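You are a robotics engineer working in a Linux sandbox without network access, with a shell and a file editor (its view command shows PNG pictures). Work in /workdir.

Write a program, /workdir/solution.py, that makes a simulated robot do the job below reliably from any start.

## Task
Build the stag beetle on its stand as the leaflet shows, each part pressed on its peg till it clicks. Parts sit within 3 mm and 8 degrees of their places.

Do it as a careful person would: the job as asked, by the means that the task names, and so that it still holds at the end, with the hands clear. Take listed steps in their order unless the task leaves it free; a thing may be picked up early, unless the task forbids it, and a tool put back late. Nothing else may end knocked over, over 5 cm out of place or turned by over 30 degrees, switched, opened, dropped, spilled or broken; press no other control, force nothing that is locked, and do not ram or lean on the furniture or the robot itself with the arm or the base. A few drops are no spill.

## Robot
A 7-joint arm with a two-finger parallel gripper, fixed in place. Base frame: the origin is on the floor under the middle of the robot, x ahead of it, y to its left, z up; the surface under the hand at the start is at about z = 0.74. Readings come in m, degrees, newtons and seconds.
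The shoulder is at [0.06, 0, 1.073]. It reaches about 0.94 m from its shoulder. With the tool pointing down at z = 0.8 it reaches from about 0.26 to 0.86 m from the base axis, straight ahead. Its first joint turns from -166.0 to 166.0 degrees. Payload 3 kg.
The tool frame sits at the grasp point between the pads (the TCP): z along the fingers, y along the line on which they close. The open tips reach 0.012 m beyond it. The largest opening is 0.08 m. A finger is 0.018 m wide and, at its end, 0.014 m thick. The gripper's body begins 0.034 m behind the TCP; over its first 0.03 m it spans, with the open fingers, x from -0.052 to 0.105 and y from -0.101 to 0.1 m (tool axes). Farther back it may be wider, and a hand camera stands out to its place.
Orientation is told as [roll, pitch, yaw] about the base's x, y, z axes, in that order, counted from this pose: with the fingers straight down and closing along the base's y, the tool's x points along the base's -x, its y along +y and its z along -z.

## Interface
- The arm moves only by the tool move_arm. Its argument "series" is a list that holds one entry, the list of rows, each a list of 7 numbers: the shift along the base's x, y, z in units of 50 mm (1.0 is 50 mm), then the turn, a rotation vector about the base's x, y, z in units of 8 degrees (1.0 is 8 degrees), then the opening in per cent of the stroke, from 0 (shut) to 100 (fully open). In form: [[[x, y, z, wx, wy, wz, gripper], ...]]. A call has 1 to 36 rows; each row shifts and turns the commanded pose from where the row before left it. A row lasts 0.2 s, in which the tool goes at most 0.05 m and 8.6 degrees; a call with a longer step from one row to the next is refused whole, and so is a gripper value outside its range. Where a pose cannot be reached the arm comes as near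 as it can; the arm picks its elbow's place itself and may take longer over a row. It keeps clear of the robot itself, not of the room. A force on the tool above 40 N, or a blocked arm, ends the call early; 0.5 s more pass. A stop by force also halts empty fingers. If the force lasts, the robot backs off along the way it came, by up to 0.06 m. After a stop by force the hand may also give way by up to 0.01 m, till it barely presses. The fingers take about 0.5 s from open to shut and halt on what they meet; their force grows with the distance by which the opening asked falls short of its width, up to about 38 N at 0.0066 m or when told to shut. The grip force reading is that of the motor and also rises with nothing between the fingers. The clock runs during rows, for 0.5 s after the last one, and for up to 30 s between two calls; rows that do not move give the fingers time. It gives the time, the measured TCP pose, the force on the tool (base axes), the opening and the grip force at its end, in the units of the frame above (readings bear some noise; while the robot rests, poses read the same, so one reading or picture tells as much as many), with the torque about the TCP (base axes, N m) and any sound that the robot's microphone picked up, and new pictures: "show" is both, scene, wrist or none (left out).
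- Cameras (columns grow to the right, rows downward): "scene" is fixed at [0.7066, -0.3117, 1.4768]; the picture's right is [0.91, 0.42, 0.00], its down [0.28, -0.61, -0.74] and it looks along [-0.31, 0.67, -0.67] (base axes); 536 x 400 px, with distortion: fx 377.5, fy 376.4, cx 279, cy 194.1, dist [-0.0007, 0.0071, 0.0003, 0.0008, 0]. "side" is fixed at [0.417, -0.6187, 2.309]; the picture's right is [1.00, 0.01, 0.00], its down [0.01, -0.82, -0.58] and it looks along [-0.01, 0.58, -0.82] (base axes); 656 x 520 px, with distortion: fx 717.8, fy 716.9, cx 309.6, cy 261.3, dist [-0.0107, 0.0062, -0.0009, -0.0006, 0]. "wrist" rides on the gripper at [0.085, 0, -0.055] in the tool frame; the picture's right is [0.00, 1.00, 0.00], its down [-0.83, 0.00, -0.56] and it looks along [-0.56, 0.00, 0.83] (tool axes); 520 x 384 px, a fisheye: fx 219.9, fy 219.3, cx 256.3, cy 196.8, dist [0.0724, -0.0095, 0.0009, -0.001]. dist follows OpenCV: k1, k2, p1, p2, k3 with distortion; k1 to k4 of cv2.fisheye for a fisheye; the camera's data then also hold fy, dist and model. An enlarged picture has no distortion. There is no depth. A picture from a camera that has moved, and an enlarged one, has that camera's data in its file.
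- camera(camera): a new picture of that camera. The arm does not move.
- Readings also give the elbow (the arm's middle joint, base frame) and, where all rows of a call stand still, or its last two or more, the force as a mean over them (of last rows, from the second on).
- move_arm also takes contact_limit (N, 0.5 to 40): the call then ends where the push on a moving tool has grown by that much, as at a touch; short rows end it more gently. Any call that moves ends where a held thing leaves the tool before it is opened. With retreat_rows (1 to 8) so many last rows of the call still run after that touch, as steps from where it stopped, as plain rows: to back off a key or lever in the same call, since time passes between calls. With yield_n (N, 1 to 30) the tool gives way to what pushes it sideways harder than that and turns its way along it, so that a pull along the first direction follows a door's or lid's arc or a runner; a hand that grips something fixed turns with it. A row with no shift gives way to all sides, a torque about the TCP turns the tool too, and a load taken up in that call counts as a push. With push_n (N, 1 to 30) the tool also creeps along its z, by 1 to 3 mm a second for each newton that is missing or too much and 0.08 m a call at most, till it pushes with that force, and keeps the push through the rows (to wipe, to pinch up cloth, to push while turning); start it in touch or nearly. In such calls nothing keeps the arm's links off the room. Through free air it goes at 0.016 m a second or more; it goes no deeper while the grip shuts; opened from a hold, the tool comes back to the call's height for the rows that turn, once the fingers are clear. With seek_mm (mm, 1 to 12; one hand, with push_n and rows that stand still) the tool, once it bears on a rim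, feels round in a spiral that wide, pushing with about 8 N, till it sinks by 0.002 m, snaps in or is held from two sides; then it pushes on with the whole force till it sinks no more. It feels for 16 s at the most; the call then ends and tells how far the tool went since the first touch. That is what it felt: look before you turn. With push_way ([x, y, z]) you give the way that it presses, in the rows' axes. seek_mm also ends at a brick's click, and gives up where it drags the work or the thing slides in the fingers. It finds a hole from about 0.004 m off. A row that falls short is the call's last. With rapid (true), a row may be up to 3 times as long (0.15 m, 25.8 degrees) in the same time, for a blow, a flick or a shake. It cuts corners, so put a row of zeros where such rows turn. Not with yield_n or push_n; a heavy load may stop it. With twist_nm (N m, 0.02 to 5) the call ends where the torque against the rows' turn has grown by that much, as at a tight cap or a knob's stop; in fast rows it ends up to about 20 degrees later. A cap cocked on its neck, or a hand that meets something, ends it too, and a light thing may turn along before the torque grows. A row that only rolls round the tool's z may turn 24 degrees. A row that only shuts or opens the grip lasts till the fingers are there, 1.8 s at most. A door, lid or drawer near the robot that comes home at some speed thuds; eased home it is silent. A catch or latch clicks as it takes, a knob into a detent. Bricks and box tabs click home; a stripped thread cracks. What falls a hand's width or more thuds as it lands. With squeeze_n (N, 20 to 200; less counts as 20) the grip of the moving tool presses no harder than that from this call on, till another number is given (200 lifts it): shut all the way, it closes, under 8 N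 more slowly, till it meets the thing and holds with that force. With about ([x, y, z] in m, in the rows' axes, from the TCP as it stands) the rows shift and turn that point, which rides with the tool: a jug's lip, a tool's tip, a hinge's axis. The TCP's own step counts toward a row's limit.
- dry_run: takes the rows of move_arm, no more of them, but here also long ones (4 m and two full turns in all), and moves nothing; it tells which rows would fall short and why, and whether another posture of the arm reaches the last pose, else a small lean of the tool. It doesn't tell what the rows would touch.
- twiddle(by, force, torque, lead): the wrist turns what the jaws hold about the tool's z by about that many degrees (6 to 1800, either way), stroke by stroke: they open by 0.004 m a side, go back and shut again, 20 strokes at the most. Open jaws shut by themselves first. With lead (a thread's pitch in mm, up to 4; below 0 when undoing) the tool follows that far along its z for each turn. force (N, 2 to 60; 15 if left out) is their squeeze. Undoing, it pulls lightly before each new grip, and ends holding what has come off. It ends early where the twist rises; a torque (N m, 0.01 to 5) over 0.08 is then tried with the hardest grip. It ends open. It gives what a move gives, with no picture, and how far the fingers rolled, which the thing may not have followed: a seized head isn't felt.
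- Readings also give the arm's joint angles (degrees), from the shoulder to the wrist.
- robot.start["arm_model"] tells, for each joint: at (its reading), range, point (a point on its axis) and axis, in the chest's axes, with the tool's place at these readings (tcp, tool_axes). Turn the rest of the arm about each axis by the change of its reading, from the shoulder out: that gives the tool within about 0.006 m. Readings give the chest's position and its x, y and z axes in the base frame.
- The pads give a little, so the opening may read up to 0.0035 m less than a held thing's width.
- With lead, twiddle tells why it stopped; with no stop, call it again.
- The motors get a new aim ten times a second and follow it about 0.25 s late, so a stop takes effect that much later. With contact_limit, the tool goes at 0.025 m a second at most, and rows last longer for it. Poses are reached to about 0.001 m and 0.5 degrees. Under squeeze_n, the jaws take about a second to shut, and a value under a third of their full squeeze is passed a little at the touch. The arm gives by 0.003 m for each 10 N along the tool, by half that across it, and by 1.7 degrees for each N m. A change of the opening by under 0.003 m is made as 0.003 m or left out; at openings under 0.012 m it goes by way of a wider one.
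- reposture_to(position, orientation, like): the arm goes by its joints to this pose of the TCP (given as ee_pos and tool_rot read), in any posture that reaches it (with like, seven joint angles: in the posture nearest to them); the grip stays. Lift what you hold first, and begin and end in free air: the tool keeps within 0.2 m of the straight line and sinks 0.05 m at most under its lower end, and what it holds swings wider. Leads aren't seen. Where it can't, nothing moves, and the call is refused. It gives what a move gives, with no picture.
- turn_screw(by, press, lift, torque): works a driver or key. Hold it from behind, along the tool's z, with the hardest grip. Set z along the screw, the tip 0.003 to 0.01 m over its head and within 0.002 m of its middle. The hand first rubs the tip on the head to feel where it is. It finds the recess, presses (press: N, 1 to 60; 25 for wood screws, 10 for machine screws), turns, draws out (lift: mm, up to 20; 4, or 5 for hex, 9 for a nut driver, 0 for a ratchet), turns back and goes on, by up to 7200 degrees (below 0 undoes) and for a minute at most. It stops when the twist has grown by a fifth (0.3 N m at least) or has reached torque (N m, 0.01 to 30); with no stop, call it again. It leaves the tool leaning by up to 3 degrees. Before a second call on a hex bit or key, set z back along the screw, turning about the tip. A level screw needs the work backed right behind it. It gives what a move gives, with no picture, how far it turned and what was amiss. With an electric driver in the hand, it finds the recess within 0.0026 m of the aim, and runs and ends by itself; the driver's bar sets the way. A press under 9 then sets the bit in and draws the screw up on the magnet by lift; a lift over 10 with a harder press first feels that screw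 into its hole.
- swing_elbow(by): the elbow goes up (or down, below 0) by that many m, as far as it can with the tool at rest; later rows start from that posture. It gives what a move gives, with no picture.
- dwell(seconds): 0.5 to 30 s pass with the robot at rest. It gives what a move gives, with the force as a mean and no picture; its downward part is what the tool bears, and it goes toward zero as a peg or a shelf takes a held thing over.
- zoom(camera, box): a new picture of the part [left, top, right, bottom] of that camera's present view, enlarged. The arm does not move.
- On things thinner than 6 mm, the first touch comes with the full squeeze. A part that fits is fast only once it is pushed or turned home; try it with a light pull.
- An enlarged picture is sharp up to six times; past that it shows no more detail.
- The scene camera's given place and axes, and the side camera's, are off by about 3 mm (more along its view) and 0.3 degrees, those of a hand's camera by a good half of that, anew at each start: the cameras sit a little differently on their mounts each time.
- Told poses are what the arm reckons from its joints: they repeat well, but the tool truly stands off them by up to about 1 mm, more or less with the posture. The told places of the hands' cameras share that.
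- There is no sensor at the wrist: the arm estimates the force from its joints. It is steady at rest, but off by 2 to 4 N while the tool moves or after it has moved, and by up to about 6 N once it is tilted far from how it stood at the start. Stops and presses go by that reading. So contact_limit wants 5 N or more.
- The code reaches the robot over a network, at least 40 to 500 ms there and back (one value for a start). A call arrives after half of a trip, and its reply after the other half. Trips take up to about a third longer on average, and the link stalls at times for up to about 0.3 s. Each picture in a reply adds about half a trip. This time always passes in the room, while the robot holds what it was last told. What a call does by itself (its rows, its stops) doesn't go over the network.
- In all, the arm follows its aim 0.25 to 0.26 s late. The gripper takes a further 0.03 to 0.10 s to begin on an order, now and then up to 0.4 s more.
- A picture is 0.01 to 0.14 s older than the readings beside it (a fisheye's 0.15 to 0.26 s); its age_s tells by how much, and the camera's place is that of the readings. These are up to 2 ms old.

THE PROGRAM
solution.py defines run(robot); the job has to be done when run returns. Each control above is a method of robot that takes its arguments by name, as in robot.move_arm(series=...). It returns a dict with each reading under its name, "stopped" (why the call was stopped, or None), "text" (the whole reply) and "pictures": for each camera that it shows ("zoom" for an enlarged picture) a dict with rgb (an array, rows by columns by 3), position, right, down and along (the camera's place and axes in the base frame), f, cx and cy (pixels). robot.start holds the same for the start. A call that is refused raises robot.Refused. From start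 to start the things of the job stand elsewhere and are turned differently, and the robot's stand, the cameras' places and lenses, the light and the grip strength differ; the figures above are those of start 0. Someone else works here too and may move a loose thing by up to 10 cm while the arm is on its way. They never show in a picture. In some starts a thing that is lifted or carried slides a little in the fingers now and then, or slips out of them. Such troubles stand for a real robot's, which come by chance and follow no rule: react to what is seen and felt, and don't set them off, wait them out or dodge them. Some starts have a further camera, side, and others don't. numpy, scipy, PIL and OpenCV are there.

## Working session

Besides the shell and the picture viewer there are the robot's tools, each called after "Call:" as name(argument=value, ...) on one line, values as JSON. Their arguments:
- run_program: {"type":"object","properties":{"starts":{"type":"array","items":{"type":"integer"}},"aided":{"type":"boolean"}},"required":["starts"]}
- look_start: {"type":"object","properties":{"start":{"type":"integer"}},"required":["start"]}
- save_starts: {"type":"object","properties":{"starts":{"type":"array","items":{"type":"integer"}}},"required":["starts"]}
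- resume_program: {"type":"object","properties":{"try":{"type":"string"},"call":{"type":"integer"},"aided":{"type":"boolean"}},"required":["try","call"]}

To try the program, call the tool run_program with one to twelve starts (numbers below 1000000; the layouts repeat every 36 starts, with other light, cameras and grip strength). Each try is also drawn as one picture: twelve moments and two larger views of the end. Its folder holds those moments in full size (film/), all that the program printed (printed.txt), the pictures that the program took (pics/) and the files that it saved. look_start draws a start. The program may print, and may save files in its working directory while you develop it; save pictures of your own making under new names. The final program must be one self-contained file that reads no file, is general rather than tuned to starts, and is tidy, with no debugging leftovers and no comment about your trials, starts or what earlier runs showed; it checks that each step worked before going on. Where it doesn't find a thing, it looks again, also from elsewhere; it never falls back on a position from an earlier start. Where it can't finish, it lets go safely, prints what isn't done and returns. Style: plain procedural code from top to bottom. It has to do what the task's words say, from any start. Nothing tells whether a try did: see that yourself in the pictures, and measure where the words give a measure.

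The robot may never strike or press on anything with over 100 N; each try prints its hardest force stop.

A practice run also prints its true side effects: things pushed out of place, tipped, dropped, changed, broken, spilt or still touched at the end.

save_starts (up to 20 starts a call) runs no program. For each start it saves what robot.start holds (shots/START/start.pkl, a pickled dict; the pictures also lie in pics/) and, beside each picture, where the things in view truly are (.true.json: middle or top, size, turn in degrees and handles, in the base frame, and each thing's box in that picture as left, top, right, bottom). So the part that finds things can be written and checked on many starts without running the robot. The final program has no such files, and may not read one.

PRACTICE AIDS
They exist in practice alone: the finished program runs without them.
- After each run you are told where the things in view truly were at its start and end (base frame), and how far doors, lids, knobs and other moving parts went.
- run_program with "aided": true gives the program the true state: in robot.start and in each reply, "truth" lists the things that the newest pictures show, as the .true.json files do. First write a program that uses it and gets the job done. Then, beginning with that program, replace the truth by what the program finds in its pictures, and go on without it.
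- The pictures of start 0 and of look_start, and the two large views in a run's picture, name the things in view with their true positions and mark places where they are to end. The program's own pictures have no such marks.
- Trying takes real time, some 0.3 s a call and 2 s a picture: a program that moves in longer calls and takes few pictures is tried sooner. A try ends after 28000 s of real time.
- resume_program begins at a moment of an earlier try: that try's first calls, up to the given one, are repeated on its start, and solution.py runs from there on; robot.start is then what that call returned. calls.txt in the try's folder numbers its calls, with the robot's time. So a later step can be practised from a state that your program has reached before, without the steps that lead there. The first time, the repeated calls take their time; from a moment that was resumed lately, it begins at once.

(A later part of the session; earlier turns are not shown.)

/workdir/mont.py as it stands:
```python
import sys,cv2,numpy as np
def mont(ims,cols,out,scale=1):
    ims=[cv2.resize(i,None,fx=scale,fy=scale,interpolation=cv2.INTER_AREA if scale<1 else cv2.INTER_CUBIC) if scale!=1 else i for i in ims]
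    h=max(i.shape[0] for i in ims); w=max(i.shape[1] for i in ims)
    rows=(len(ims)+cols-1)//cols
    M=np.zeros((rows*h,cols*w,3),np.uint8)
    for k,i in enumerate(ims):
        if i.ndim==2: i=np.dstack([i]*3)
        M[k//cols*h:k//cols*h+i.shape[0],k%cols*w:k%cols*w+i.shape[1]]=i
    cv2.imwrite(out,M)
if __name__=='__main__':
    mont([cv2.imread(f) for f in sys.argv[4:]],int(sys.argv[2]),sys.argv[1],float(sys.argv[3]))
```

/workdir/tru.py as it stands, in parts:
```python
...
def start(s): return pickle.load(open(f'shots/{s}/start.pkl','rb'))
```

```bash
cd /workdir && cat src/f_survey.py && cat dv.py ed.py && ls runs | tail -20 && ls runs/037_start3 | head -30
```

```text
# ---------------------------------------------------------------- getting to know the table

WALL = 268.0


def leaflet(xs, foot):
    """Points on a tent-shaped leaflet whose front foot runs through the (xs, foot) of the mat's frame."""
    heights = np.arange(0, 301, 8)
    front = [(x, y + 0.145 * z, z) for x, y in zip(xs[::2], foot[::2]) for z in heights]
    ends = [(xs[k], y, z) for k in (0, -1) for z in heights for y in np.arange(foot[k] + 0.145 * z, WALL, 8)]
    return np.array(front + ends)


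def begin(robot):
    """The job's state, with a cautious guess of the room that holds until the room is measured."""
    job = {"robot": robot, "poses": {}, "fitted": [], "held": None, "correction": np.eye(4), "cast": np.ones(3),
           "opening": 80.0, "wall": WALL - 18, "mat": find_mat(robot.start["pictures"]), "failed": [], "lost": set(),
           "pulled": 0.0, "clicked": False, "on peg": None, "misses": 0, "guesses": {}, "levels": [], "stand levels": []}
    shape_stand([])
    note(job, robot.start)
    job["aim"] = job["tool"]
    job["lens"] = view_of(robot.start["pictures"]["wrist"])
    job["mount"] = inverse(job["tool"]) @ job["lens"]["pose"]
    xs = np.arange(-800, 801, 8)
    beside = plane_grid(np.r_[-700:-470:20, 480:701:20], np.arange(-160, 200, 20), 200).reshape(-1, 3)
    job["room"] = apply(job["mat"], np.vstack([leaflet(xs, 0 * xs + 155), beside]))
    return job


def overview(job):
    """Pictures from high above all along the table, and of each end from two more places."""
    mat, views, ends = job["mat"], [], []
    side = np.sign(apply(inverse(mat), job["tool"][:3, 3])[0]) or 1
    for x in side * np.array([510, 350, 180, 0, -180, -350, -510]):
        view = look_at(job, apply(mat, (x, 35, 0)), 235, 400, yaw_of(mat) + 180)
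        views += [view] if view else []
        if view and abs(x) > 500:
            ends.append([view])
            for shift in ((0, -75, 0), (-np.sign(x) * 65, 35, 0)):
                if travel(job, pose(*mat[:3, :3] @ shift) @ job["aim"]):
                    ends[-1].append(photograph(job, disc(apply(mat, (1.05 * x, -10, 30)), 175)))
    return views, ends


def colour_cast(views, mat):
    """The mat's hue under this light."""
    grid = apply(mat, plane_grid(np.arange(-410, 411, 5), np.arange(-140, 141, 5)))
    colours = np.vstack([rgb[seen & (rgb.max(-1) < 250)] for rgb, seen in (top_view(view, grid) for view in views)])
    return np.median(colours / (colours.mean(1, keepdims=True) + 1e-6), axis=0)


def calibrate(job):
    """Finds how the camera really sits on the hand, and the table's height, from pictures of the bare stand."""
    stand = job["poses"]["stand"]
    views = [look_at(job, apply(stand, (0, 30, DECK)), 55, 190, yaw_of(stand) + turn, slant)
             for turn, slant in ((160, 32), (90, 0), (90, 38), (20, 32))]
    views = [view for view in views if view]
    if len(views) < 3:
        return False
    stand = settle(views, "stand", stand, reach=8)

    def setup(x):
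        return [({**view, "pose": view["pose"] @ twist(x[:3], x[3:6])}, "stand", stand @ pose(*x[6:]), view["fingers"])
                for view in views]

    x = align(setup, (2, 2, 3, 0.2, 0.2, 0.2, 4, 4, 1, 2), (24, 18, 14, 10, 7, 5, 3, 2, 2))
    if min(edge_share(*item)[0] for item in setup(x)) < 0.5:
        return False
    job["correction"] = job["correction"] @ twist(x[:3], x[3:6])
    job["poses"]["stand"] = stand @ pose(*x[6:])
    job["mat"][2, 3] = job["poses"]["stand"][2, 3]
    return True


def back_strip(views, mat, xs, ys):
    """Where some picture shows bare wood behind the mat, and where all of them show paper."""
    grid = apply(mat, plane_grid(xs, ys))
    wood = np.zeros(grid.shape[:2], bool)
    paper = ~wood
    for view in views:
        rgb, seen = top_view(view, grid)
        t = tones(rgb, view["white"])
        warm = (t[..., 0] > 0.14) & (t[..., 1] > 0.15)
        wood |= seen & warm
        paper &= ~seen | (~warm & (t[..., 2] > -0.8))
    return wood, paper


def find_wall(job, views):
    """Squares the mat's frame up with the line along which the wood ends."""
    xs, ys = np.r_[-530:-250:4, 250:530:4], np.arange(220, 300)
    wood = cv2.erode(back_strip(views, job["mat"], xs, ys)[0].astype(np.uint8), np.ones((9, 1)), anchor=(0, 8))
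    edge = (wood * ys[:, None]).max(0)
    found = abs(edge - WALL) < 25
    if min(found[xs < 0].sum(), found[xs > 0].sum()) > 15:
        slope, middle = theilslopes(edge[found], xs[found], method="joint")[:2]
        job["mat"] = job["mat"] @ pose(0, middle - WALL, 0, np.degrees(slope))
        job["wall"] = WALL - 2


def find_leaflets(views, mat):
    """Points on the leaflets that stand behind the mat."""
    xs, ys = np.arange(-720, 721, 4), np.arange(163, WALL)
    paper = back_strip(views, mat, xs, ys)[1]
    paper[-1] = True
    foot = ndimage.median_filter(ys[paper.argmax(0)], 3)
    standing = ndimage.binary_closing(foot < WALL - 25, np.ones(9))
    runs = ndimage.label(ndimage.binary_opening(standing, np.ones(22)) | (abs(xs) < 170) | (abs(xs) > 640))[0]
    points = []
    for run, in ndimage.find_objects(runs):
        x, y = xs[run], foot[run]
        slope = np.clip(theilslopes(y, x)[0], -0.07, 0.07) if x[0] < 0 < x[-1] else 0
        x_wider = np.arange(x[0] - 4, x[-1] + 5, 4)
        points.append(leaflet(x_wider, min(np.percentile(y - slope * x, 25), 200) - 3 + slope * x_wider))
    return apply(mat, np.vstack(points))


def edge_points(view, others, table):
    """The places of the picture's edges, found by matching it with the others height by height."""
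    pixels = plane_grid(*(np.arange(0, n, 2) for n in view["rgb"].shape[1::-1]))[..., :2]
    way, eye = rays(view, pixels.reshape(-1, 2)).reshape(*pixels.shape[:2], 3), view["pose"][:3, 3]
    corners, heights = ([0, 0, -1, -1], [0, -1, 0, -1]), np.arange(-8, 190, 2.0)

    def detail(image):
        return image - cv2.blur(image, (5, 5))

    def product(a, b):
        return cv2.blur((a * b).sum(-1), (5, 5))

    own = detail(sample(view["soft"], pixels))
    scores = np.zeros((len(heights), *pixels.shape[:2]), np.float32)
    for score, z in zip(scores, heights):
        plane = eye + way[corners] * ((table + z - eye[2]) / way[corners][:, 2:])
        for other in others:
            warp = cv2.getPerspectiveTransform(np.float32(project(other, plane)), np.float32(pixels[corners] / 2))
            theirs = detail(cv2.warpPerspective(other["soft"], warp, pixels.shape[1::-1]))
            score += 2 * product(own, theirs) / (product(own, own) + product(theirs, theirs) + 0.05) / len(others)
    best, z = scores.max(0), heights[scores.argmax(0)]
    rival = np.where(abs(heights[:, None, None] - z) > 12, scores, -1).max(0)
    sure = (best > 0.6) & (best > rival + 0.08) & ((own * own).sum(-1) > 0.7 * product(own, own)) & (z > 6)
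    return eye + way[sure] * ((table + z[sure] - eye[2]) / way[sure][:, 2])[:, None]


def find_neighbours(job, views):
    """Points on the things that stand beside the mat, filled in down to the table."""
    mat, parts = job["mat"], KDTree(things_as_points(job)[:, :2])
    clouds = [edge_points(view, [v for v in views if v is not view], mat[2, 3]) for view in views]
    points = np.vstack(clouds)
    seen_by = sum(KDTree(cloud).query(points)[0] < 5 for cloud in clouds)
    x, y, _ = apply(inverse(mat), points).T
    points = points[(seen_by > 1) & (abs(x) > 440) & (abs(y) < 170) & (parts.query(points[:, :2])[0] > 7)]
    tops = np.unique((points / 3).round() * 3, axis=0)
    columns = np.vstack([(tops / (3, 3, 9) - (0, 0, drop)).round() * (3, 3, 9) for drop in range(1, 21)])
    return np.vstack([tops, np.unique(columns[columns[:, 2] > mat[2, 3]], axis=0)])


def survey(job):
    """Finds the stand, the parts and what surrounds them. Tells whether the stand is there."""
    views, ends = overview(job)
    if not views:
        return False
    everything = views + [view for end in ends for view in end[1:]]
    job["cast"] = colour_cast(views, job["mat"])
    for view in everything:
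        expose(view, job["cast"])
    job["poses"] = recognise(views, job["mat"], ["stand"], {})
    told = inverse(job["correction"])
    if not job["poses"] or not calibrate(job):
        return False
    for view in everything:
        view["pose"] = view["pose"] @ told @ job["correction"]
    find_wall(job, views)
    job["poses"].update(recognise(views, job["mat"], ORDER, job["poses"]))
    job["room"] = np.vstack([find_leaflets(views, job["mat"])]
                            + [find_neighbours(job, end) for end in ends if len(end) > 1])
    return True
import glob,pickle,time,sys,os
for f in sorted(glob.glob('/workdir/src/[a-z]*_*.py')): exec(compile(open(f).read(),f,'exec'))
from mont import mont
import tru
ORIGIN={'right front leg':(-33.6,-32),'right middle leg':(-45.3,24),'right hind leg':(-30.4,48.4),'right feeler':(-12.5,-14.7),'right jaw':(-7.3,-32.5),'right wing':(-56,18),'right wing case':(-49.5,-9.5),'abdomen':(0,5.3),'head':(0,-9.2),'neck shield':(0,0.7),'thorax':(0,-0.9)}
for k,v in list(ORIGIN.items()):
    if k.startswith('right'): ORIGIN['left'+k[5:]]=(-v[0],v[1])
def true_poses(T):
    out={}
    for t in (T.values() if isinstance(T,dict) else T):
        n=t['name'].replace('beetle ','')
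        if n in SHAPES: out[n]=pose(t['centre'][0]*1e3,t['centre'][1]*1e3,t['foot_top_z'][0]*1e3,t['yaw'])@pose(*ORIGIN.get(n,(0,0)))
    return out
def soften(v):
    v['soft']=np.sqrt(cv2.GaussianBlur(v['rgb'].astype(np.float32),(0,0),0.8)+25); return v
def surveys():
    for f in sorted(glob.glob('runs/01[34]_start*/log.pkl')):
        s=int(f.split('start')[1].split('/')[0]); mat,L=pickle.load(open(f,'rb'))
        yield s,mat,[soften(v) for t,v in L if t=='survey'],[soften(v) for t,v in L if t=='stand']
def draw(v,scene,others=None,im=None,col=(255,255,0)):
    im=np.ascontiguousarray(v['rgb'][:,:,::-1]).copy() if im is None else im
    for n,T in scene:
        P,N,_=outline(v,n,T,[o for o in (scene if others is None else others) if o[1] is not T]+v.get('fingers',[]))
        for p in project(v,apply(T,P)): cv2.circle(im,(int(p[0]*16),int(p[1]*16)),10,col,-1,cv2.LINE_AA,4)
    return im
def get_cast(mat,V):
    g=apply(mat,plane_grid(np.arange(-410,411,5),np.arange(-140,141,5)))
    w=np.median(np.vstack([(lambda r,s:(r/r.mean(-1,keepdims=True))[s&(r.max(-1)<250)])(*top_view(v,g)) for v in V]),0)
    return w/w.mean()
def crop(v,n,T,size=220,others=[],text=''):
    px=project(v,apply(T,SURFACES[n])); c=(px.max(0)+px.min(0))/2; h=max(np.ptp(px,axis=0))/2*1.25; k=size/2/h
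    M=np.array([[k,0,size/2-k*c[0]],[0,k,size/2-k*c[1]]]); im=cv2.warpAffine(np.ascontiguousarray(v['rgb'][:,:,::-1]),M,(size,size),flags=cv2.INTER_CUBIC)
    P,N,_=outline(v,n,T,list(others)+v.get('fingers',[]))
    for p in project(v,apply(T,P))*k+M[:,2]: cv2.circle(im,(int(p[0]*16),int(p[1]*16)),12,(255,255,0),-1,cv2.LINE_AA,4)
    cv2.putText(im,text,(2,12),0,.42,(0,0,255)); return im
def calib(views,S):
    def setup(x): return [({**v,'pose':v['pose']@twist(x[:3],x[3:6])},'stand',S@pose(*x[6:]),v['fingers']) for v in views]
    x=align(setup,(2,2,2,.2,.2,.2,4,4,1,2),(14,10,7,5,3,2,2)); return x,[edge_share(*it)[0] for it in setup(x)]
def oldsets(name):
    out=[]
    for f in ('cal7.pkl','cal7b.pkl','cal16.pkl'):
        L,T,x=pickle.load(open(f,'rb')); P=true_poses(T)
        if name not in P: continue
        V=[]
        for l in L:
            if l[0].replace('beetle ','')==name:
                v=view_of(l[1]['pictures']['zoom']); v['pose']=v['pose']@twist(x[:3],x[3:6]); v['fingers']=[]
                if in_picture(v,project(v,apply(P[name],middle_of(name))),60): V.append(v)
        if V: out.append((V,raised(P[name],x[9]-740)))
    return out
def jobs(pat='runs/016_start*/log.pkl'):
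    for f in sorted(glob.glob(pat)):
        job,(V,E)=pickle.load(open(f,'rb'))
        for v in V+[v for e in E for v in e]: soften(v)
        yield int(f.split('start')[1].split('/')[0]),job,V,E
def plan_view(job,extra=(),text=''):
    C=apply(inverse(job['mat']),np.vstack([job['room'],things_as_points(job),*extra])); C=C[np.argsort(C[:,2])]
    im=np.zeros((480,1400,3),np.uint8); col=cv2.applyColorMap((np.clip(C[:,2]/150+.08,0,1)*255).astype(np.uint8)[:,None],cv2.COLORMAP_TURBO)[:,0]
    u=(C[:,0]+700).astype(int); w=(280-C[:,1]).astype(int); m=(u>=0)&(u<1399)&(w>=0)&(w<479)
    for du in (0,1):
        for dv in (0,1): im[w[m]+dv,u[m]+du]=col[m]
    cv2.putText(im,text,(2,14),0,.5,(255,255,255)); return im
shape_stand([])
def load_view(d,v):
    calls=[int(l.split()[0][1:]) for l in open(d+'/trace.txt') if l[0]=='#' and l.split()[1]=='zoom']
    files=sorted(glob.glob(d+'/pics/*_zoom.png'),key=lambda f:int(os.path.basename(f).split('_')[0])); files=files[len(files)-len(calls):]
    v=dict(v); v['rgb']=np.ascontiguousarray(cv2.imread(files[calls.index(v['n'])])[:,:,::-1]); return soften(v)
def load_fit(d,F,k):
    V,name,T,others,pivot,spread,search,out,fitted=F[k]; shape_stand(fitted)
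    return [load_view(d,v) for v in V],name,T,others,pivot,spread,search,out
def sub(f,a,b,n=1):
    f='/workdir/'+f if '/' in f or not f[1]=='_' else '/workdir/src/'+f
    s=open(f).read(); assert s.count(a)>=1,(f,a); open(f,'w').write(s.replace(a,b) if n==0 else s.replace(a,b,n))
def redef(f,name,new):
    import re
    f='/workdir/src/'+f; s=open(f).read(); m=re.search(r'^def '+name+r'\(.*?(?=^\S|\Z)',s[0:],re.S|re.M)
    i=m.start(); k=re.search(r'\n\n\n(?=\S)|\n*\Z',s[i:]); open(f,'w').write(s[:i]+new.strip('\n')+s[i+k.start():])
028_start0
029_start0
030_start1
030_start2
030_start3
030_start4
031_start1
032_start1
032_start2
033_start49
033_start52
033_start63
033_start66
033_start67
033_start70
034_start67
035_start70
036_start67
037_start3
037_start5
calls.txt
drops.pkl
film
film.png
fits.pkl
pics
printed.txt
solution.py
trace.txt
```

```bash
cd /workdir && python3 tr.py runs/037_start5 -a | cut -c1-1200; echo; python3 tr.py runs/037_start3 -a | cut -c1-1500; cat runs/037_start5/printed.txt | tail; cat runs/037_start3/printed.txt | tail
```

```text
survey True [] table 739.65 corr [1.1, -1.2, -0.8] [-0.06, 0.18, -0.05]
left feeler #30: take(h278 l-16) tumble w10 from(-16,0) to(90,-20) tilt105 seek left feeler 0.76 at[498.0,238.0,760.0] tilt99 truth(498,238,761,9,100) look take(h0 l130) tumble w10 from(29,-25) to(-30,0) tilt160 TRAVEL FAILED TRAVEL FAILED seek left feeler 0.80 at[210.0,603.0,744.0] tilt171 truth(209,602,744,-1,171) look RIGHTING take(h0 l151) tumble w14 from(-23,-5) to(80,-20) tilt72 #79:OUTOFREACH TRAVEL FAILED tumble w14 from(-23,-5) to(-23,-5) tilt172 #86:OUTOFREACH TRAVEL FAILED seek left feeler 0.80 at[210.0,603.0,744.0] tilt173 truth(209,603,744,0,172) look take(h0 l151) tumble w5 from(-21,-3) to(80,0) tilt71 TRAVEL FAILED tumble w5 from(-21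,-3) to(-21,-3) tilt172 seek left feeler 0.74 at[209.0,604.0,744.0] tilt173 truth(208,603,744,-2,171) look take(h0 l153) tumble w14 from(-22,-5) to(80,-20) tilt74 #123:OUTOFREACH TRAVEL FAILED tumble w14 from(-22,-5) to(-22,-5) tilt172 #130:OUT
end real645s

survey True [] table 739.48 corr [-0.7, -0.1, -0.4] [-0.05, 0.06, -0.19]
left feeler #30: take(h278 l-16) seek left feeler 0.92 at[241.0,526.0,745.0] tilt0 truth(242,525,746,-38,0) look HOLD FAILED take(h278 l-16) tumble w10 from(-16,0) to(90,-20) tilt105 #51:OUTOFREACH TRAVEL FAILED take(h158 l-16) tumble w5 from(-16,0) to(90,20) tilt105 #65:OUTOFREACH TRAVEL FAILED RIGHTING RESULT left feeler 0 True (242, 526, 746, -36, 0)
head #71: take(h0 l-23) tumble w35 from(-23,0) to(70,0) tilt93 #79:OUTOFREACH TRAVEL FAILED take(h0 l-16) tumble w35 from(-16,0) to(70,-10) tilt86 #93:OUTOFREACH TRAVEL FAILED take(h20 l-16) #108:OUTOFREACH TRAVEL FAILED #113:OUTOFREACH TRAVEL FAILED seek head 0.75 at[45.0,659.0,751.0] tilt0 truth(46,659,752,-176,0) look HOLD FAILED RIGHTING RESULT head 0 True (46, 659, 752, -176, 0)
left wing case #117: take(h352 l0) tumble w40 from(0,0) to(90,10) tilt90 TRAVEL FAILED take(h180 l-8) tumble w14 from(-8,0) to(100,0) tilt108 TRAVEL FAILED take(h152 l-8) tumble w43 from(-8,0) to(70,0) tilt78 TRAVEL FAILED RIGHTING RESULT left wing case 0 True (222, 743, 748, -165, 0)
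neck shield #156: take(h0 l-23) tumble w60 from(-23,0) to(50,0) tilt73 #166:contact@lay_down TRAVEL FAILED seek neck shield 0.68 at[669.0,225.0,753.0] tilt108 truth(670,224,756,70,107) look take(h0 l138) tumble w61 from(30,0) to(-30,0) tilt168 TRAVEL FAILED TRAVEL FAILED seek neck shield 0.73 at[678.0,217.0,755.0] tilt173 truth(678,215,753,92,172) look RIGHTING take(h0 l152) TRAVEL FAILED TRAVEL FAILED seek neck shield 0.90 at[678.0,217.0,753.0] tilt165 truth(678,215,753,92,172) look HOLD FAILED take(h0 l157) tumble w24 from(-23,16) to(90,0) tilt67 #215:OUTOFREACH TRAVEL FAILED tumble w24 from(-23,16) to(-23,16) tilt164 #217:OUTOFREACH TRAVEL FAILED tumble w24 from(-23,16) to(-23,16) tilt164 #218:OUTOFREACH TRAVEL FAILED seek neck shield 0.20 at[232.0,542.0,760.0] tilt95 truth(333,647,928,176,132) seek left front leg 0.71 at[279.0,510.0,746.0] tilt0 truth(280,509,746,-37,0) seek left fee
end real1623s
```

```bash
cd /workdir && python3 -c "
import pickle,glob,numpy as np
f=sorted(glob.glob('shots/*/start.pkl'))[0]
s=pickle.load(open(f,'rb'))
print(f,s.keys())
import pprint; pprint.pprint(s['arm_model'])
print(s['text'][:1500])
"; ls shots | wc -l
```

```text
shots/0/start.pkl dict_keys(['stopped', 'text', 't', 'ee_pos', 'tool_rot', 'wrist_force', 'torque', 'grip_width', 'grasp_force', 'joint angles', 'elbow', 'chest position', 'chest axes', 'pictures', 'arm_model'])
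{'at': [70.73, -10.7, 13.67, 128.29, 2.85, 62.14, 82.86],
 'axis': [[0.0, 0.0, 1.0],
          [-0.944, 0.33, 0.0],
          [-0.0613, -0.1753, 0.9826],
          [-0.9939, 0.1014, -0.0439],
          [0.1101, 0.8773, -0.4672],
          [-0.9922, 0.1246, 0.0],
          [0.0, 0.0001, -1.0]],
 'point': [[0.06, 0.0, 0.0],
           [0.06, 0.0, 0.0],
           [0.0406, -0.0554, 0.3105],
           [0.0482, 0.0254, 0.3254],
           [0.0912, 0.401, 0.2188],
           [0.0912, 0.401, 0.2188],
           [0.1022, 0.4883, 0.1118]],
 'range': [[-164.0, 164.0],
           [-99.0, 99.0],
           [-164.0, 164.0],
           [6.0, 174.0],
           [-164.0, 164.0],
           [-33.0, 179.0],
           [-209.0, 119.0]],
 'slides': [False, False, False, False, False, False, False],
 'tcp': [0.1022, 0.4883, 0.0118],
 'tool_axes': [[-1.0, 0.0003, 0.0], [0.0003, 1.0, 0.0001], [0.0, 0.0001, -1.0]]}
t: 0.0
ee_pos: [0.1023, 0.4884, 1.0846]
tool_rot: [0.0, 0.0, 0.0]
wrist_force: [0.0, 0.0, 0.0]
torque: [0.0, 0.0, 0.0]
grip_width: 0.08
grasp_force: 0.0
joint angles: [70.7, -10.7, 13.7, 128.3, 2.8, 62.1, 82.9]
elbow: [0.048, 0.0249, 1.398]
chest position: [-0.0, -0.0001, 1.0732]
chest axes: [[1.0, 0.0, 0.0], [0.0, 1.0, 0.0], [0.0, 0.0, 1.0]]
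36
```

```bash
cd /workdir && python3 tr.py runs/037_start3 46 70 | cut -c1-190; echo; python3 tr.py runs/037_start5 36 42 | cut -c1-190; python3 tr.py runs/037_start5 76 90 | cut -c1-190;  python3 tr.py runs/037_start5 120 175 | cut -c1-190
```

```text
#46  close_in<take_hold r4 c8 t133 p[238.9,546.8,771.1] F[0,0,1] w19.2
#48  take_hold<pick_up r7 c8 t136 p[238.4,545.4,754.4] F[0,0,1] w19.2
#49  take_hold<pick_up r1 t137 p[238.3,545.2,754.5] F[1,0,1] w9.2
#50  pick_up<set_upright r2 t139 p[238.5,545.3,766.6] F[-0,-0,-1] w9.2 [left feeler (241,526,758,-37,0)]
  tumble w10 from(-16,0) to(90,-20) tilt105
#51  travel<lay_down r20 t142 p[200,556.4,783] F[0,-2,-1] w9.2 q[-52,-46,135,122,25,23,-150] OUTOFREACH [left feeler (203,539,770,-57,35)]
  TRAVEL FAILED
#52  rise<put_back r1 t143 p[196.4,560.2,807.2] F[0,-1,-1] w9.2 [left feeler (200,543,794,-57,35)]
#53  travel<lay_down r11 t147 p[237.9,545.6,772.5] F[-0,-1,-0] w9.2 q[-80,-44,149,106,30,54,-187] [left feeler (241,526,764,-37,0)]
#54  lay_down<put_back r1 c6 t148 p[239.3,545.8,760.1] F[-1,-1,0] w9.2 [left feeler (242,526,751,-37,0)]
#55  lay_down<put_back r4 c6 t150 p[239,546.1,755] F[-0,-1,1] w9.2 [left feeler (241,526,746,-37,0)]
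#56  rise<lay_down r1 t151 p[239,546,755] F[-1,-1,1] w30.2
#57  rise<lay_down r2 t152 p[238.4,545.4,805.1] F[0,-0,0] w30.2
  take_hold: left feeler (-17.3, 6.9, 158.2) lean-16 cost92 at[-171, -7, 5]
#58  travel<close_in r21 t158 p[233.9,521.4,810.1] F[0,1,1] w13.2 q[-63,-35,136,126,73,35,-104]
#60  close_in<take_hold r4 c8 t162 p[231.9,521.3,770.1] F[-0,0,1] w13.2
#62  take_hold<pick_up r6 c8 t165 p[232.6,521.4,754.9] F[1,0,1] w13.2
#63  take_hold<pick_up r1 t166 p[232.6,521.4,754.9] F[1,0,1] w4.6
#64  pick_up<set_upright r2 t168 p[232.4,521.8,766.8] F[1,-0,-1] w4.6 [left feeler (241,526,757,-36,0)]
  tumble w5 from(-16,0) to(90,20) tilt105
#65  travel<lay_down r31 t172 p[204.1,539.5,847.8] F[-0,1,1] w4.6 q[-54,-34,141,125,111,1,-174] OUTOFREACH [left feeler (212,551,846,-9,39)]
  TRAVEL FAILED
#66  rise<put_back r1 t173 p[199.9,526.5,870] F[-0,0,1] w4.6 [left feeler (208,537,868,-9,39)]
#67  travel<lay_down r15 t177 p[232.4,521.2,772.5] F[1,1,0] w4.6 q[-65,-41,138,124,79,36,-110] [left feeler (241,526,763,-36,0)]
#68  lay_down<put_back r1 c6 t179 p[232.3,521.2,760.3] F[1,1,2] w4.6 [left feeler (241,526,751,-36,0)]
#69  lay_down<put_back r4 c6 t180 p[232.6,521.8,755.4] F[2,1,2] w4.6 [left feeler (242,526,746,-36,0)]
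#70  rise<lay_down r1 t182 p[232.6,521.8,755.6] F[1,1,2] w24.6

#36  take_hold<pick_up r6 c8 t88 p[229.6,652.4,754.4] F[-0,-1,1] w19.0
#37  take_hold<pick_up r1 t89 p[229.6,652.4,754.5] F[-0,-1,1] w9.2
#38  pick_up<set_upright r2 t90 p[229.9,652.5,766.9] F[-1,0,2] w9.2 [left feeler (237,634,758,-21,0)]
  tumble w10 from(-16,0) to(90,-20) tilt105
#39  travel<lay_down r36 t100 p[432,354.8,841.8] F[-4,-1,0] w9.2 q[-35,50,68,138,65,12,-51] [left feeler (444,374,844,79,61)]
#40  travel<lay_down r18 t104 p[518.9,227.1,824.1] F[-6,-1,-3] w9.2 q[-40,54,43,123,62,62,42] [left feeler (524,241,808,9,105)]
#41  lay_down<set_upright r1 c6 t105 p[519.1,227,812.1] F[-5,-2,-2] w9.2 [left feeler (524,241,795,9,105)]
#42  lay_down<set_upright r4 c6 t107 p[519.8,227.6,807.2] F[-4,-3,-1] w9.1 [left feeler (525,242,791,9,105)]
#76  take_hold<pick_up r6 c8 t195 p[225.7,617.3,757.2] F[-2,-1,4] w22.6
#77  take_hold<pick_up r1 t196 p[225.7,617.4,757.2] F[-2,-1,4] w13.2
#78  pick_up<set_upright r2 t197 p[225.6,617.4,768.7] F[-2,0,2] w13.2 [left feeler (210,603,756,0,172)]
  tumble w14 from(-23,-5) to(80,-20) tilt72
#79  travel<lay_down r21 t201 p[261.6,511.8,793.7] F[0,-1,2] w13.2 q[-49,-50,126,124,28,29,-102] OUTOFREACH [left feeler (256,497,774,-14,125)]
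  TRAVEL FAILED
#80  rise<put_back r1 t202 p[261.7,511.7,819] F[-1,-1,-0] w13.2 [left feeler (255,497,799,-14,125)]
  tumble w14 from(-23,-5) to(-23,-5) tilt172
#81  travel<lay_down r13 t206 p[225.7,616.4,775.4] F[-1,-2,2] w13.2 q[-81,-49,147,98,61,58,-149] [left feeler (209,602,762,0,172)]
#82  lay_down<put_back r1 c6 t207 p[225.3,616.9,763.4] F[-2,-2,2] w13.2 [left feeler (209,602,750,0,172)]
#83  lay_down<put_back r5 c6 t208 p[225.4,617.2,757.2] F[-2,-0,3] w13.2 [left feeler (209,603,744,0,172)]
#84  rise<lay_down r1 t209 p[225.3,617.8,757.3] F[-3,1,4] w33.9
#85  rise<lay_down r2 t210 p[225.5,611.3,806.9] F[-2,-2,2] w34.2
#86  travel<look_at r9 t213 p[160.8,602.6,932] F[-0,-1,-1] w34.2 q[-47,-29,129,116,-2,41,-92] OUTOFREACH
  TRAVEL FAILED
#87  travel<look_at r3 t214 p[146.2,602.4,946.2] F[1,1,1] w34.2 q[-49,-26,132,114,1,45,-96]
#89  travel<look_over r6 t216 p[148.2,482.4,945.8] F[-0,1,1] w34.2 q[-30,-1,113,138,-25,40,-78]
#120  take_hold<pick_up r6 c8 t292 p[224.2,617.3,757.2] F[-3,-1,4] w24.5
#121  take_hold<pick_up r1 t293 p[224.2,617.4,757.2] F[-3,-1,4] w13.2
#122  pick_up<set_upright r2 t294 p[224,617,769.2] F[-2,0,2] w13.2 [left feeler (208,603,756,-2,172)]
  tumble w14 from(-22,-5) to(80,-20) tilt74
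#123  travel<lay_down r20 t297 p[255.3,518.2,793.7] F[-1,0,0] w13.2 q[-48,-51,126,123,27,31,-99] OUTOFREACH [left feeler (249,504,775,-17,125)]
  TRAVEL FAILED
#124  rise<put_back r1 t298 p[255,518.3,818.8] F[-1,-1,1] w13.2 [left feeler (248,504,800,-17,125)]
  tumble w14 from(-22,-5) to(-22,-5) tilt172
#125  travel<lay_down r13 t302 p[224.2,617.7,775.1] F[-2,-2,2] w13.2 q[-80,-49,147,99,61,56,-148] [left feeler (208,604,762,-2,171)]
#126  lay_down<put_back r1 c6 t303 p[224.6,617.1,763.1] F[-1,-1,3] w13.2 [left feeler (209,603,750,-2,171)]
#127  lay_down<put_back r4 c6 t304 p[223.7,617.4,758] F[-1,-2,3] w13.2 [left feeler (208,603,745,-2,171)]
#128  rise<lay_down r1 t305 p[223.7,617.5,758] F[-2,-2,3] w34.2
#129  rise<lay_down r2 t306 p[223.8,612.6,807.4] F[-2,-1,3] w34.2
#130  travel<look_at r9 t309 p[158.9,604.3,932.6] F[-3,-2,-0] w34.2 q[-48,-30,130,114,-2,43,-91] OUTOFREACH
  TRAVEL FAILED
#131  travel<look_at r3 t310 p[144.8,604.4,946.6] F[-2,0,0] w34.2 q[-49,-26,132,114,1,45,-94]
#133  travel<look_over r6 t312 p[145,484,945.9] F[-1,1,1] w34.2 q[-31,-2,115,138,-24,40,-76]
#135  travel<look_over r7 t314 p[69.4,604.7,946.4] F[-1,-2,-1] w34.2 q[-45,-25,136,113,-1,48,-85]
#137  travel<look_over r7 t316 p[145.8,724.4,946.2] F[-1,-0,1] w34.2 q[-65,-45,142,81,8,58,-97]
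  seek left feeler 0.83 at[209,604,743] tilt173 truth(208,603,745,-2,171)
  look_over lost []
  take_hold: left feeler (3, -1, 0.0) lean151 cost87 at[-304, -26, 4]
#139  travel<close_in r11 t336 p[205,606.9,812.5] F[-2,-0,1] w13.2 q[-75,-48,141,97,54,68,-161]
#141  close_in<take_hold r4 c8 t338 p[204,609.4,772.7] F[-2,-1,3] w13.2
#143  take_hold<pick_up r6 c8 t340 p[203.6,611.6,757.7] F[-2,-0,4] w13.2
#144  take_hold<pick_up r1 t341 p[203.6,611.7,757.8] F[-2,0,5] w4.6
#145  pick_up<set_upright r2 t342 p[202.8,611.1,769.3] F[-1,1,2] w4.6 [left feeler (207,603,756,-3,172)]
  tumble w5 from(-21,-4) to(80,0) tilt71
  TRAVEL FAILED
#146  rise<put_back r1 t348 p[203.9,609.6,794.1] F[-3,-1,1] w4.6 [left feeler (208,602,780,-4,172)]
  tumble w5 from(-21,-4) to(-21,-4) tilt172
#147  travel<lay_down r7 t350 p[203.8,611.5,776.1] F[-2,1,2] w4.6 q[-75,-52,141,95,56,64,-161] [left feeler (207,604,762,-4,171)]
#148  lay_down<put_back r1 c6 t351 p[204.2,611.2,763.3] F[-2,3,3] w4.6 [left feeler (208,603,749,-4,172)]
#149  lay_down<put_back r4 c6 t353 p[202.7,611.7,757.9] F[-1,0,4] w4.6 [left feeler (206,604,744,-3,171)]
#150  rise<lay_down r1 t354 p[202.7,611.5,756.6] F[-2,-0,3] w24.6
#151  rise<lay_down r2 t355 p[203.5,607.9,807] F[-2,1,2] w24.6
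#152  travel<look_at r9 t358 p[158.8,586.3,937.8] F[-3,-1,-1] w24.6 q[-41,-25,124,125,-6,29,-107]
#154  travel<look_over r6 t360 p[200,474,938] F[-2,-1,-1] w24.6 q[-10,-11,87,146,-27,22,-98]
#156  travel<look_over r7 t362 p[88.8,560.3,937.4] F[-2,-1,0] w24.6 q[-27,-21,118,130,-10,32,-97]
#158  travel<look_over r7 t364 p[117.6,698.9,938.1] F[-2,-1,1] w24.6 q[-57,-37,141,98,-3,41,-106]
  seek left feeler 0.75 at[207,604,744] tilt173 truth(206,604,744,-3,171)
  look_over lost []
  take_hold: left feeler (0, 1, 0.0) lean153 cost69 at[-305, -27, 5]
#160  travel<close_in r11 t383 p[223.2,612.7,812.5] F[-2,-2,3] w24.6 q[-77,-45,143,101,60,59,-146]
#162  close_in<take_hold r4 c8 t386 p[223.5,616.5,773.1] F[-2,-1,2] w24.6
#164  take_hold<pick_up r6 c8 t388 p[223.1,616.7,757.1] F[-2,-1,4] w24.6
#165  take_hold<pick_up r1 t388 p[223.1,616.7,757] F[-2,-1,3] w13.3
#166  pick_up<set_upright r2 t390 p[223.3,616.7,768.6] F[-3,-1,3] w13.3 [left feeler (206,603,756,-3,172)]
  tumble w14 from(-22,-5) to(80,-20) tilt74
#167  travel<lay_down r18 t393 p[219.4,601.7,800] F[-3,1,-1] w13.3 q[-51,-52,136,119,50,5,-128] OUTOFREACH [left feeler (218,593,777,-20,122)]
  TRAVEL FAILED
#168  rise<put_back r1 t394 p[220.4,594.1,823.6] F[-2,-0,-0] w13.3 [left feeler (219,585,800,-20,122)]
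  tumble w14 from(-22,-5) to(-22,-5) tilt173
#169  travel<lay_down r12 t398 p[223.2,617.4,775.5] F[-3,-0,3] w13.3 q[-83,-47,151,99,58,54,-146] [left feeler (206,604,763,-3,172)]
#170  lay_down<put_back r1 c6 t399 p[222.8,617.7,763.2] F[-2,-2,2] w13.2 [left feeler (206,604,751,-3,172)]
#171  lay_down<put_back r4 c6 t400 p[223.3,617.4,757] F[-2,-3,1] w13.2 [left feeler (206,604,744,-3,172)]
#172  rise<lay_down r1 t401 p[223.6,617.4,757.2] F[-1,-3,1] w34.2
#173  rise<lay_down r2 t402 p[222.5,612.4,806.5] F[-2,-2,3] w34.2
#174  travel<look_at r9 t404 p[163.6,605.2,920.2] F[-0,-1,2] w34.2 q[-48,-32,129,114,7,42,-98] OUTOFREACH
  TRAVEL FAILED
#175  travel<look_at r4 t406 p[143,605.8,945.5] F[-3,0,2] w34.2 q[-47,-28,129,113,4,46,-95]
```

```bash
cd /workdir && grep -n -A3 -E '^ *(86|79)\b' runs/037_start5/calls.txt | cut -c1-600 | head -30; head -c 1500 runs/037_start5/calls.txt; grep -c OUTOFREACH runs/03[0-6]*/trace.txt; grep -h OUTOFREACH runs/03[0-6]*/trace.txt | cut -c1-170 | head -30
```

```text
79:79 201.1 s move_arm
80-80 201.8 s move_arm
81-81 205.5 s move_arm
82-82 206.6 s move_arm
--
86:86 212.9 s move_arm
87-87 214.0 s move_arm
88-88 214.1 s zoom
89-89 216.2 s move_arm
1 8.3 s move_arm
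2 8.3 s zoom
3 9.9 s move_arm
4 10.0 s zoom
5 11.6 s move_arm
6 11.7 s zoom
7 14.5 s move_arm
8 14.6 s zoom
9 16.8 s move_arm
10 16.9 s zoom
11 19.1 s move_arm
12 19.1 s zoom
13 21.4 s move_arm
14 21.4 s zoom
15 23.7 s move_arm
16 23.7 s zoom
17 25.7 s move_arm
18 25.8 s zoom
19 27.4 s move_arm
20 27.5 s zoom
21 29.1 s move_arm
22 29.1 s zoom
23 35.6 s move_arm
24 35.6 s zoom
25 38.7 s move_arm
26 38.8 s zoom
27 40.6 s move_arm
28 40.6 s zoom
29 43.7 s move_arm
30 43.8 s zoom
31 81.5 s move_arm
32 83.3 s move_arm
33 83.3 s zoom
34 86.1 s move_arm
35 86.1 s zoom
36 88.1 s move_arm
37 89.0 s move_arm
38 90.0 s move_arm
39 100.2 s move_arm
40 104.4 s move_arm
41 105.4 s move_arm
42 106.7 s move_arm
43 107.7 s move_arm
44 108.7 s move_arm
45 111.6 s move_arm
46 111.6 s zoom
47 113.9 s move_arm
48 114.0 s zoom
49 116.0 s move_arm
50 116.0 s zoom
51 118.1 s move_arm
52 118.2 s zoom
53 143.3 s move_arm
54 143.3 s zoom
55 145.9 s move_arm
56 146.0 s zoom
57 147.9 s move_arm
58 148.8 s move_arm
59 149.9 s move_arm
60 159.0 s move_arm
61 159.9 s move_arm
62 160.9 s move_arm
63 162.5 s move_arm
64 163.4 s move_arm
65 164.4 s move_arm
66 167.0 s move_arm
67 167.1 s zoom
68 169.1 s move_arm
69 169.2 s zoom
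70 171.2 s move_arm
71 171.3 s zoom
72 190.5 s move_arm
73 190.6 s zoom
74 193.3 s move_arm
75 193.3 s zoom
76 195.3 s move_arm
77 196.2 s move_arm
78 197.2 s move_arm
79 201.1 s move_arm
80 201.8 s move_arm
81 205.5 s move_arm
82 206.6 s move_arm
83 208.1 s move_arm
84runs/030_start1/trace.txt:0
runs/030_start2/trace.txt:0
runs/030_start3/trace.txt:0
runs/030_start4/trace.txt:0
runs/031_start1/trace.txt:0
runs/032_start1/trace.txt:0
runs/032_start2/trace.txt:0
runs/033_start49/trace.txt:0
runs/033_start52/trace.txt:0
runs/033_start63/trace.txt:0
runs/033_start66/trace.txt:0
runs/033_start67/trace.txt:0
runs/033_start70/trace.txt:0
runs/034_start67/trace.txt:1
runs/035_start70/trace.txt:0
runs/036_start67/trace.txt:8
#293  travel<views_around r5 t608 p[772.2,230.3,930.0] F[-0.0,-1.0,-0.0] w0.0 q[15,68,-3,28,12,98,33] OUTOFREACH
#461  travel<look_over r6 t1303 p[682.9,1.3,938.3] F[2.0,-2.0,0.0] w0.0 q[-161,-17,163,127,29,12,-209] OUTOFREACH
#486  travel<look_over r7 t1394 p[668.4,-166.5,939.0] F[2.0,-1.0,-0.0] w0.0 q[-163,-20,150,125,36,13,-209] OUTOFREACH
#503  travel<look_over r7 t1470 p[508.5,-303.7,938.6] F[2.0,-1.0,0.0] w0.0 q[-164,-8,135,143,35,5,-209] OUTOFREACH
#516  travel<look_at r31 t1526 p[671.3,-169.6,939.1] F[2.0,-2.0,0.0] w0.0 q[-162,-20,149,124,36,14,-209] OUTOFREACH
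#517  travel<look_at r6 t1527 p[670.6,-187.5,941.3] F[1.0,-1.0,-0.0] w0.0 q[-163,-21,147,122,35,17,-209] OUTOFREACH
#520  travel<look_over r7 t1530 p[648.2,-332.8,938.2] F[2.0,2.0,-0.0] w0.0 q[-164,-33,134,113,49,22,-209] OUTOFREACH
#529  travel<look_over r6 t1561 p[649.5,-330.9,939.5] F[1.0,-0.0,1.0] w0.0 q[-163,-33,133,113,49,23,-209] OUTOFREACH
#538  travel<look_over r7 t1591 p[505.8,-303.6,937.9] F[1.0,-0.0,1.0] w0.0 q[-163,-8,134,143,36,5,-209] OUTOFREACH
```

```bash
cd /workdir && python3 tr.py runs/037_start5 176 260 | grep -v 'look_over r\|  look_over' | cut -c1-170 | tail -42
```

```text
  seek left feeler 0.81 at[207,604,744] tilt172 truth(206,604,744,-3,172)
  take_hold: left feeler (3, 1, 0.0) lean165 cost96 at[-305, -27, 4]
#183  travel<close_in r26 t436 p[200.6,611.3,811.8] F[0,-2,1] w13.2 q[-51,-49,132,115,33,22,47]
#185  close_in<take_hold r4 c8 t439 p[199.9,611.3,771] F[-2,1,-0] w13.2
#187  take_hold<pick_up r6 c8 t441 p[200.5,610.9,756.1] F[-4,-1,0] w13.2
#188  take_hold<pick_up r1 t442 p[200.5,610.8,756.2] F[-4,-1,0] w5.4
#189  pick_up<set_upright r2 t443 p[200.1,610.7,767.8] F[-3,-1,1] w5.4 [left feeler (207,604,756,-2,172)]
  tumble w5 from(-23,2) to(90,-10) tilt75
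#190  travel<lay_down r34 t452 p[417.5,239.8,816.3] F[-1,0,-2] w5.4 q[-54,-62,125,143,-65,43,0] [left feeler (433,244,819,41,75)]
#191  lay_down<set_upright r1 c6 t453 p[417.8,240.2,804.2] F[-2,-0,-1] w5.3 [left feeler (433,244,807,41,75)]
#192  lay_down<set_upright r4 c6 t455 p[417.5,240.1,799.8] F[-2,1,-1] w5.2 [left feeler (433,244,802,41,75)]
#193  rise<lay_down r1 t456 p[416.8,239.8,799.5] F[-2,1,-1] w24.2 [left feeler (430,255,797,85,95)]
#194  rise<lay_down r2 t457 p[413.8,232.2,848.2] F[-2,1,-2] w24.2 [left feeler (427,248,846,85,95)]
#195  travel<look_at r11 t459 p[389.1,272,938.2] F[-1,-1,0] w24.2 q[-4,-13,50,153,-28,33,-78] HEARD thud,thud,thud [left feeler (273,325,26,-101,62)]
  seek left feeler 0.14 at[269,155,748] tilt165 truth(253,353,15,131,90)
#203  travel<look_at r5 t488 p[400.7,318.6,938] F[-1,-1,1] w24.2 q[24,-1,23,143,-39,41,-67]
  seek left feeler 0.38 at[620,247,743] tilt167 truth(253,353,15,131,90)
#211  travel<look_at r10 t517 p[520.6,198.5,938.2] F[-2,-1,2] w24.2 q[11,1,14,142,-46,31,-82]
  seek left feeler 0.23 at[622,52,753] tilt32 truth(253,353,15,131,90)
  take_hold: left feeler (0, -1, 0.0) lean-129 cost150 at[239, 13, 3]
#219  travel<close_in r34 t547 p[626,234.2,811.9] F[-3,-1,-0] w24.2 q[-7,39,22,110,47,43,35]
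#221  rise<back_off r1 t548 p[626,234.3,812] F[-3,-0,-0] w24.2
#222  rise<back_off r2 t549 p[616.9,230.5,860.9] F[-2,-1,0] w24.2
#223  travel<look_at r5 t551 p[643.2,199.5,938.6] F[-5,-3,2] w24.2 q[0,24,13,106,23,58,62]
  seek left feeler 0.17 at[479,362,761] tilt105 truth(253,353,15,131,90)
  HOLD FAILED
  RESULT left feeler 6 False (253, 353, 15, 131, 90)
end real645s
```

```bash
cd /workdir && for d in runs/03[2-7]*; do echo -n "$d: "; grep -o ' q\[[^]]*\]' $d/trace.txt | python3 -c "
import sys,numpy as np
Q=np.array([eval(l.strip()[1:]) for l in sys.stdin]); 
print(len(Q),'q3 absmax',abs(Q[:,2]).max(),'n>90',(abs(Q[:,2])>90).sum(),'first',(abs(Q[:,2])>90).argmax(),'q2min',Q[:,1].min(),'q5',abs(Q[:,4]).max(),'q6min',Q[:,5].min())"; done; grep ' q\[' runs/037_start3/trace.txt | head -20 | cut -c1-130;  grep ' q\[' runs/037_start5/trace.txt | sed -n 14,28p | cut -c1-130
```

```text
runs/032_start1: 83 q3 absmax 49 n>90 0 first 0 q2min -35 q5 77 q6min 7
runs/032_start2: 76 q3 absmax 44 n>90 0 first 0 q2min -21 q5 69 q6min 8
runs/033_start49: 81 q3 absmax 136 n>90 1 first 80 q2min -19 q5 48 q6min 15
runs/033_start52: 78 q3 absmax 50 n>90 0 first 0 q2min -19 q5 56 q6min 20
runs/033_start63: 133 q3 absmax 62 n>90 0 first 0 q2min -38 q5 65 q6min 5
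runs/033_start66: 79 q3 absmax 53 n>90 0 first 0 q2min -22 q5 43 q6min 9
runs/033_start67: 64 q3 absmax 45 n>90 0 first 0 q2min -14 q5 64 q6min 6
runs/033_start70: 84 q3 absmax 51 n>90 0 first 0 q2min -29 q5 58 q6min 3
runs/034_start67: 37 q3 absmax 54 n>90 0 first 0 q2min -19 q5 60 q6min 2
runs/035_start70: 27 q3 absmax 42 n>90 0 first 0 q2min -4 q5 59 q6min 16
runs/036_start67: 172 q3 absmax 163 n>90 105 first 55 q2min -70 q5 74 q6min 0
runs/037_start3: 126 q3 absmax 164 n>90 53 first 20 q2min -86 q5 164 q6min -33
runs/037_start5: 84 q3 absmax 151 n>90 42 first 23 q2min -62 q5 107 q6min 5
#1  travel<look_at r26 t8 p[-28.8,734.5,1054.8] F[1.0,-1.0,1.0] w79.9 q[78,50,45,54,-49,94,-59]
#3  travel<overview r5 t10 p[-83.1,682.3,1055.2] F[-0.0,-0.0,-0.0] w79.9 q[74,42,49,71,-45,90,-51]
#5  travel<overview r5 t13 p[-13.2,659.6,1054.7] F[0.0,-0.0,0.0] w79.9 q[61,35,53,85,-43,84,-54]
#7  travel<look_at r8 t16 p[92.0,660.6,1055.0] F[-1.0,-1.0,-0.0] w79.9 q[60,37,44,75,-34,92,-29]
#9  travel<look_at r8 t19 p[195.3,541.7,1055.2] F[-1.0,-1.0,1.0] w79.9 q[35,12,48,107,-23,77,-41]
#11  travel<look_at r8 t22 p[301.5,422.2,1054.8] F[1.0,-1.0,-1.0] w79.9 q[24,-7,40,127,-13,65,-62]
#13  travel<look_at r8 t25 p[419.6,300.9,1047.5] F[0.0,-1.0,-1.0] w79.9 q[16,-12,30,136,-23,57,-74]
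#15  travel<look_at r8 t28 p[528.5,196.6,1047.0] F[-1.0,-1.0,0.0] w79.9 q[8,-8,20,134,-29,50,-86]
#17  travel<look_at r7 t31 p[636.9,95.6,1046.0] F[-2.0,-1.0,-1.0] w79.9 q[1,2,12,123,-33,45,-98]
#19  travel<overview r5 t34 p[583.1,43.5,1046.3] F[-1.0,-0.0,-1.0] w79.9 q[0,-7,9,136,-31,40,-102]
#21  travel<overview r5 t36 p[563.2,114.9,1046.3] F[-1.0,-2.0,-0.0] w79.9 q[3,-8,14,135,-31,45,-95]
#23  travel<look_at r15 t44 p[356.3,400.7,882.7] F[1.0,-0.0,1.0] w79.9 q[18,12,34,137,-12,33,-52]
#25  travel<look_at r12 t48 p[395.0,459.6,886.0] F[1.0,-2.0,-0.0] w79.9 q[33,28,21,107,-8,64,14]
#27  travel<look_at r6 t50 p[333.1,398.3,886.8] F[1.0,-0.0,1.0] w79.9 q[31,6,22,147,-12,17,20]
#29  travel<look_at r12 t54 p[336.6,420.8,881.4] F[-1.0,-1.0,1.0] w79.9 q[39,11,16,136,-6,32,86]
#31  travel<close_in r36 t93 p[171.4,549.1,809.7] F[1.0,-1.0,1.0] w19.2 q[24,50,54,112,-36,54,-116] [left feeler (242,525,746,-38,
#32  travel<close_in r1 t94 p[171.4,549.2,809.8] F[1.0,-1.0,1.0] w19.2 q[24,50,54,112,-36,54,-116]
#36  travel<look_at r8 t100 p[123.4,501.4,936.4] F[1.0,-1.0,-0.0] w19.2 q[17,3,66,142,-53,28,-85]
#38  travel<look_over r6 t103 p[190.8,402.4,936.6] F[0.0,1.0,1.0] w19.2 q[29,-16,44,162,-26,10,-114]
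#40  travel<look_over r7 t106 p[62.1,459.4,936.8] F[-0.0,-0.0,0.0] w19.2 q[26,-13,67,152,-27,22,-95]
#27  travel<look_at r6 t41 p[442.7,418.8,886.8] F[-3.0,-1.0,-0.0] w80.0 q[61,16,-13,131,8,22,-5]
#29  travel<look_at r12 t44 p[444.8,442.3,883.2] F[-3.0,-1.0,2.0] w80.0 q[73,23,-24,119,15,40,61]
#31  travel<close_in r36 t82 p[239.9,644.3,814.6] F[-2.0,0.0,3.0] w19.0 q[55,51,25,80,-22,67,-156]
#32  travel<close_in r6 t83 p[228.2,655.3,811.2] F[-2.0,-0.0,3.0] w19.0 q[55,55,28,76,-24,70,-169]
#39  travel<lay_down r36 t100 p[432.0,354.8,841.8] F[-4.0,-1.0,0.0] w9.2 q[-35,50,68,138,65,12,-51] [left feeler (444,374,844,79,6
#40  travel<lay_down r18 t104 p[518.9,227.1,824.1] F[-6.0,-1.0,-3.0] w9.2 q[-40,54,43,123,62,62,42] [left feeler (524,241,808,9,10
#45  travel<look_at r11 t112 p[511.8,191.5,938.8] F[-2.0,-1.0,-1.0] w30.1 q[-31,-1,52,144,48,29,82]
#47  travel<look_over r7 t114 p[628.4,163.4,938.1] F[-1.0,-2.0,-1.0] w30.1 q[-29,18,43,125,21,31,97]
#49  travel<look_over r7 t116 p[494.3,117.6,938.7] F[-3.0,-2.0,-0.0] w30.1 q[-37,-9,49,149,54,37,70]
#51  travel<look_over r7 t118 p[395.2,219.6,938.9] F[-2.0,-2.0,0.0] w30.1 q[-21,-26,55,159,74,39,77]
#53  travel<close_in r32 t143 p[454.1,236.7,826.6] F[-1.0,0.0,1.0] w19.1 q[-72,-37,117,145,-17,20,-24]
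#60  travel<lay_down r36 t159 p[202.0,586.5,786.4] F[-3.0,-2.0,-0.0] w9.5 q[-68,-41,149,117,107,19,-101] [left feeler (214,605,772
#61  travel<lay_down r2 t160 p[202.4,586.3,786.3] F[-3.0,-1.0,-0.0] w9.5 q[-68,-41,149,117,107,19,-101]
#66  travel<look_at r10 t167 p[212.6,658.2,938.6] F[-2.0,-1.0,2.0] w29.5 q[-73,-62,126,58,33,101,-29]
#68  travel<look_over r6 t169 p[92.5,655.3,937.8] F[-2.0,-1.0,3.0] w29.5 q[-61,-58,125,66,35,99,-21]
```

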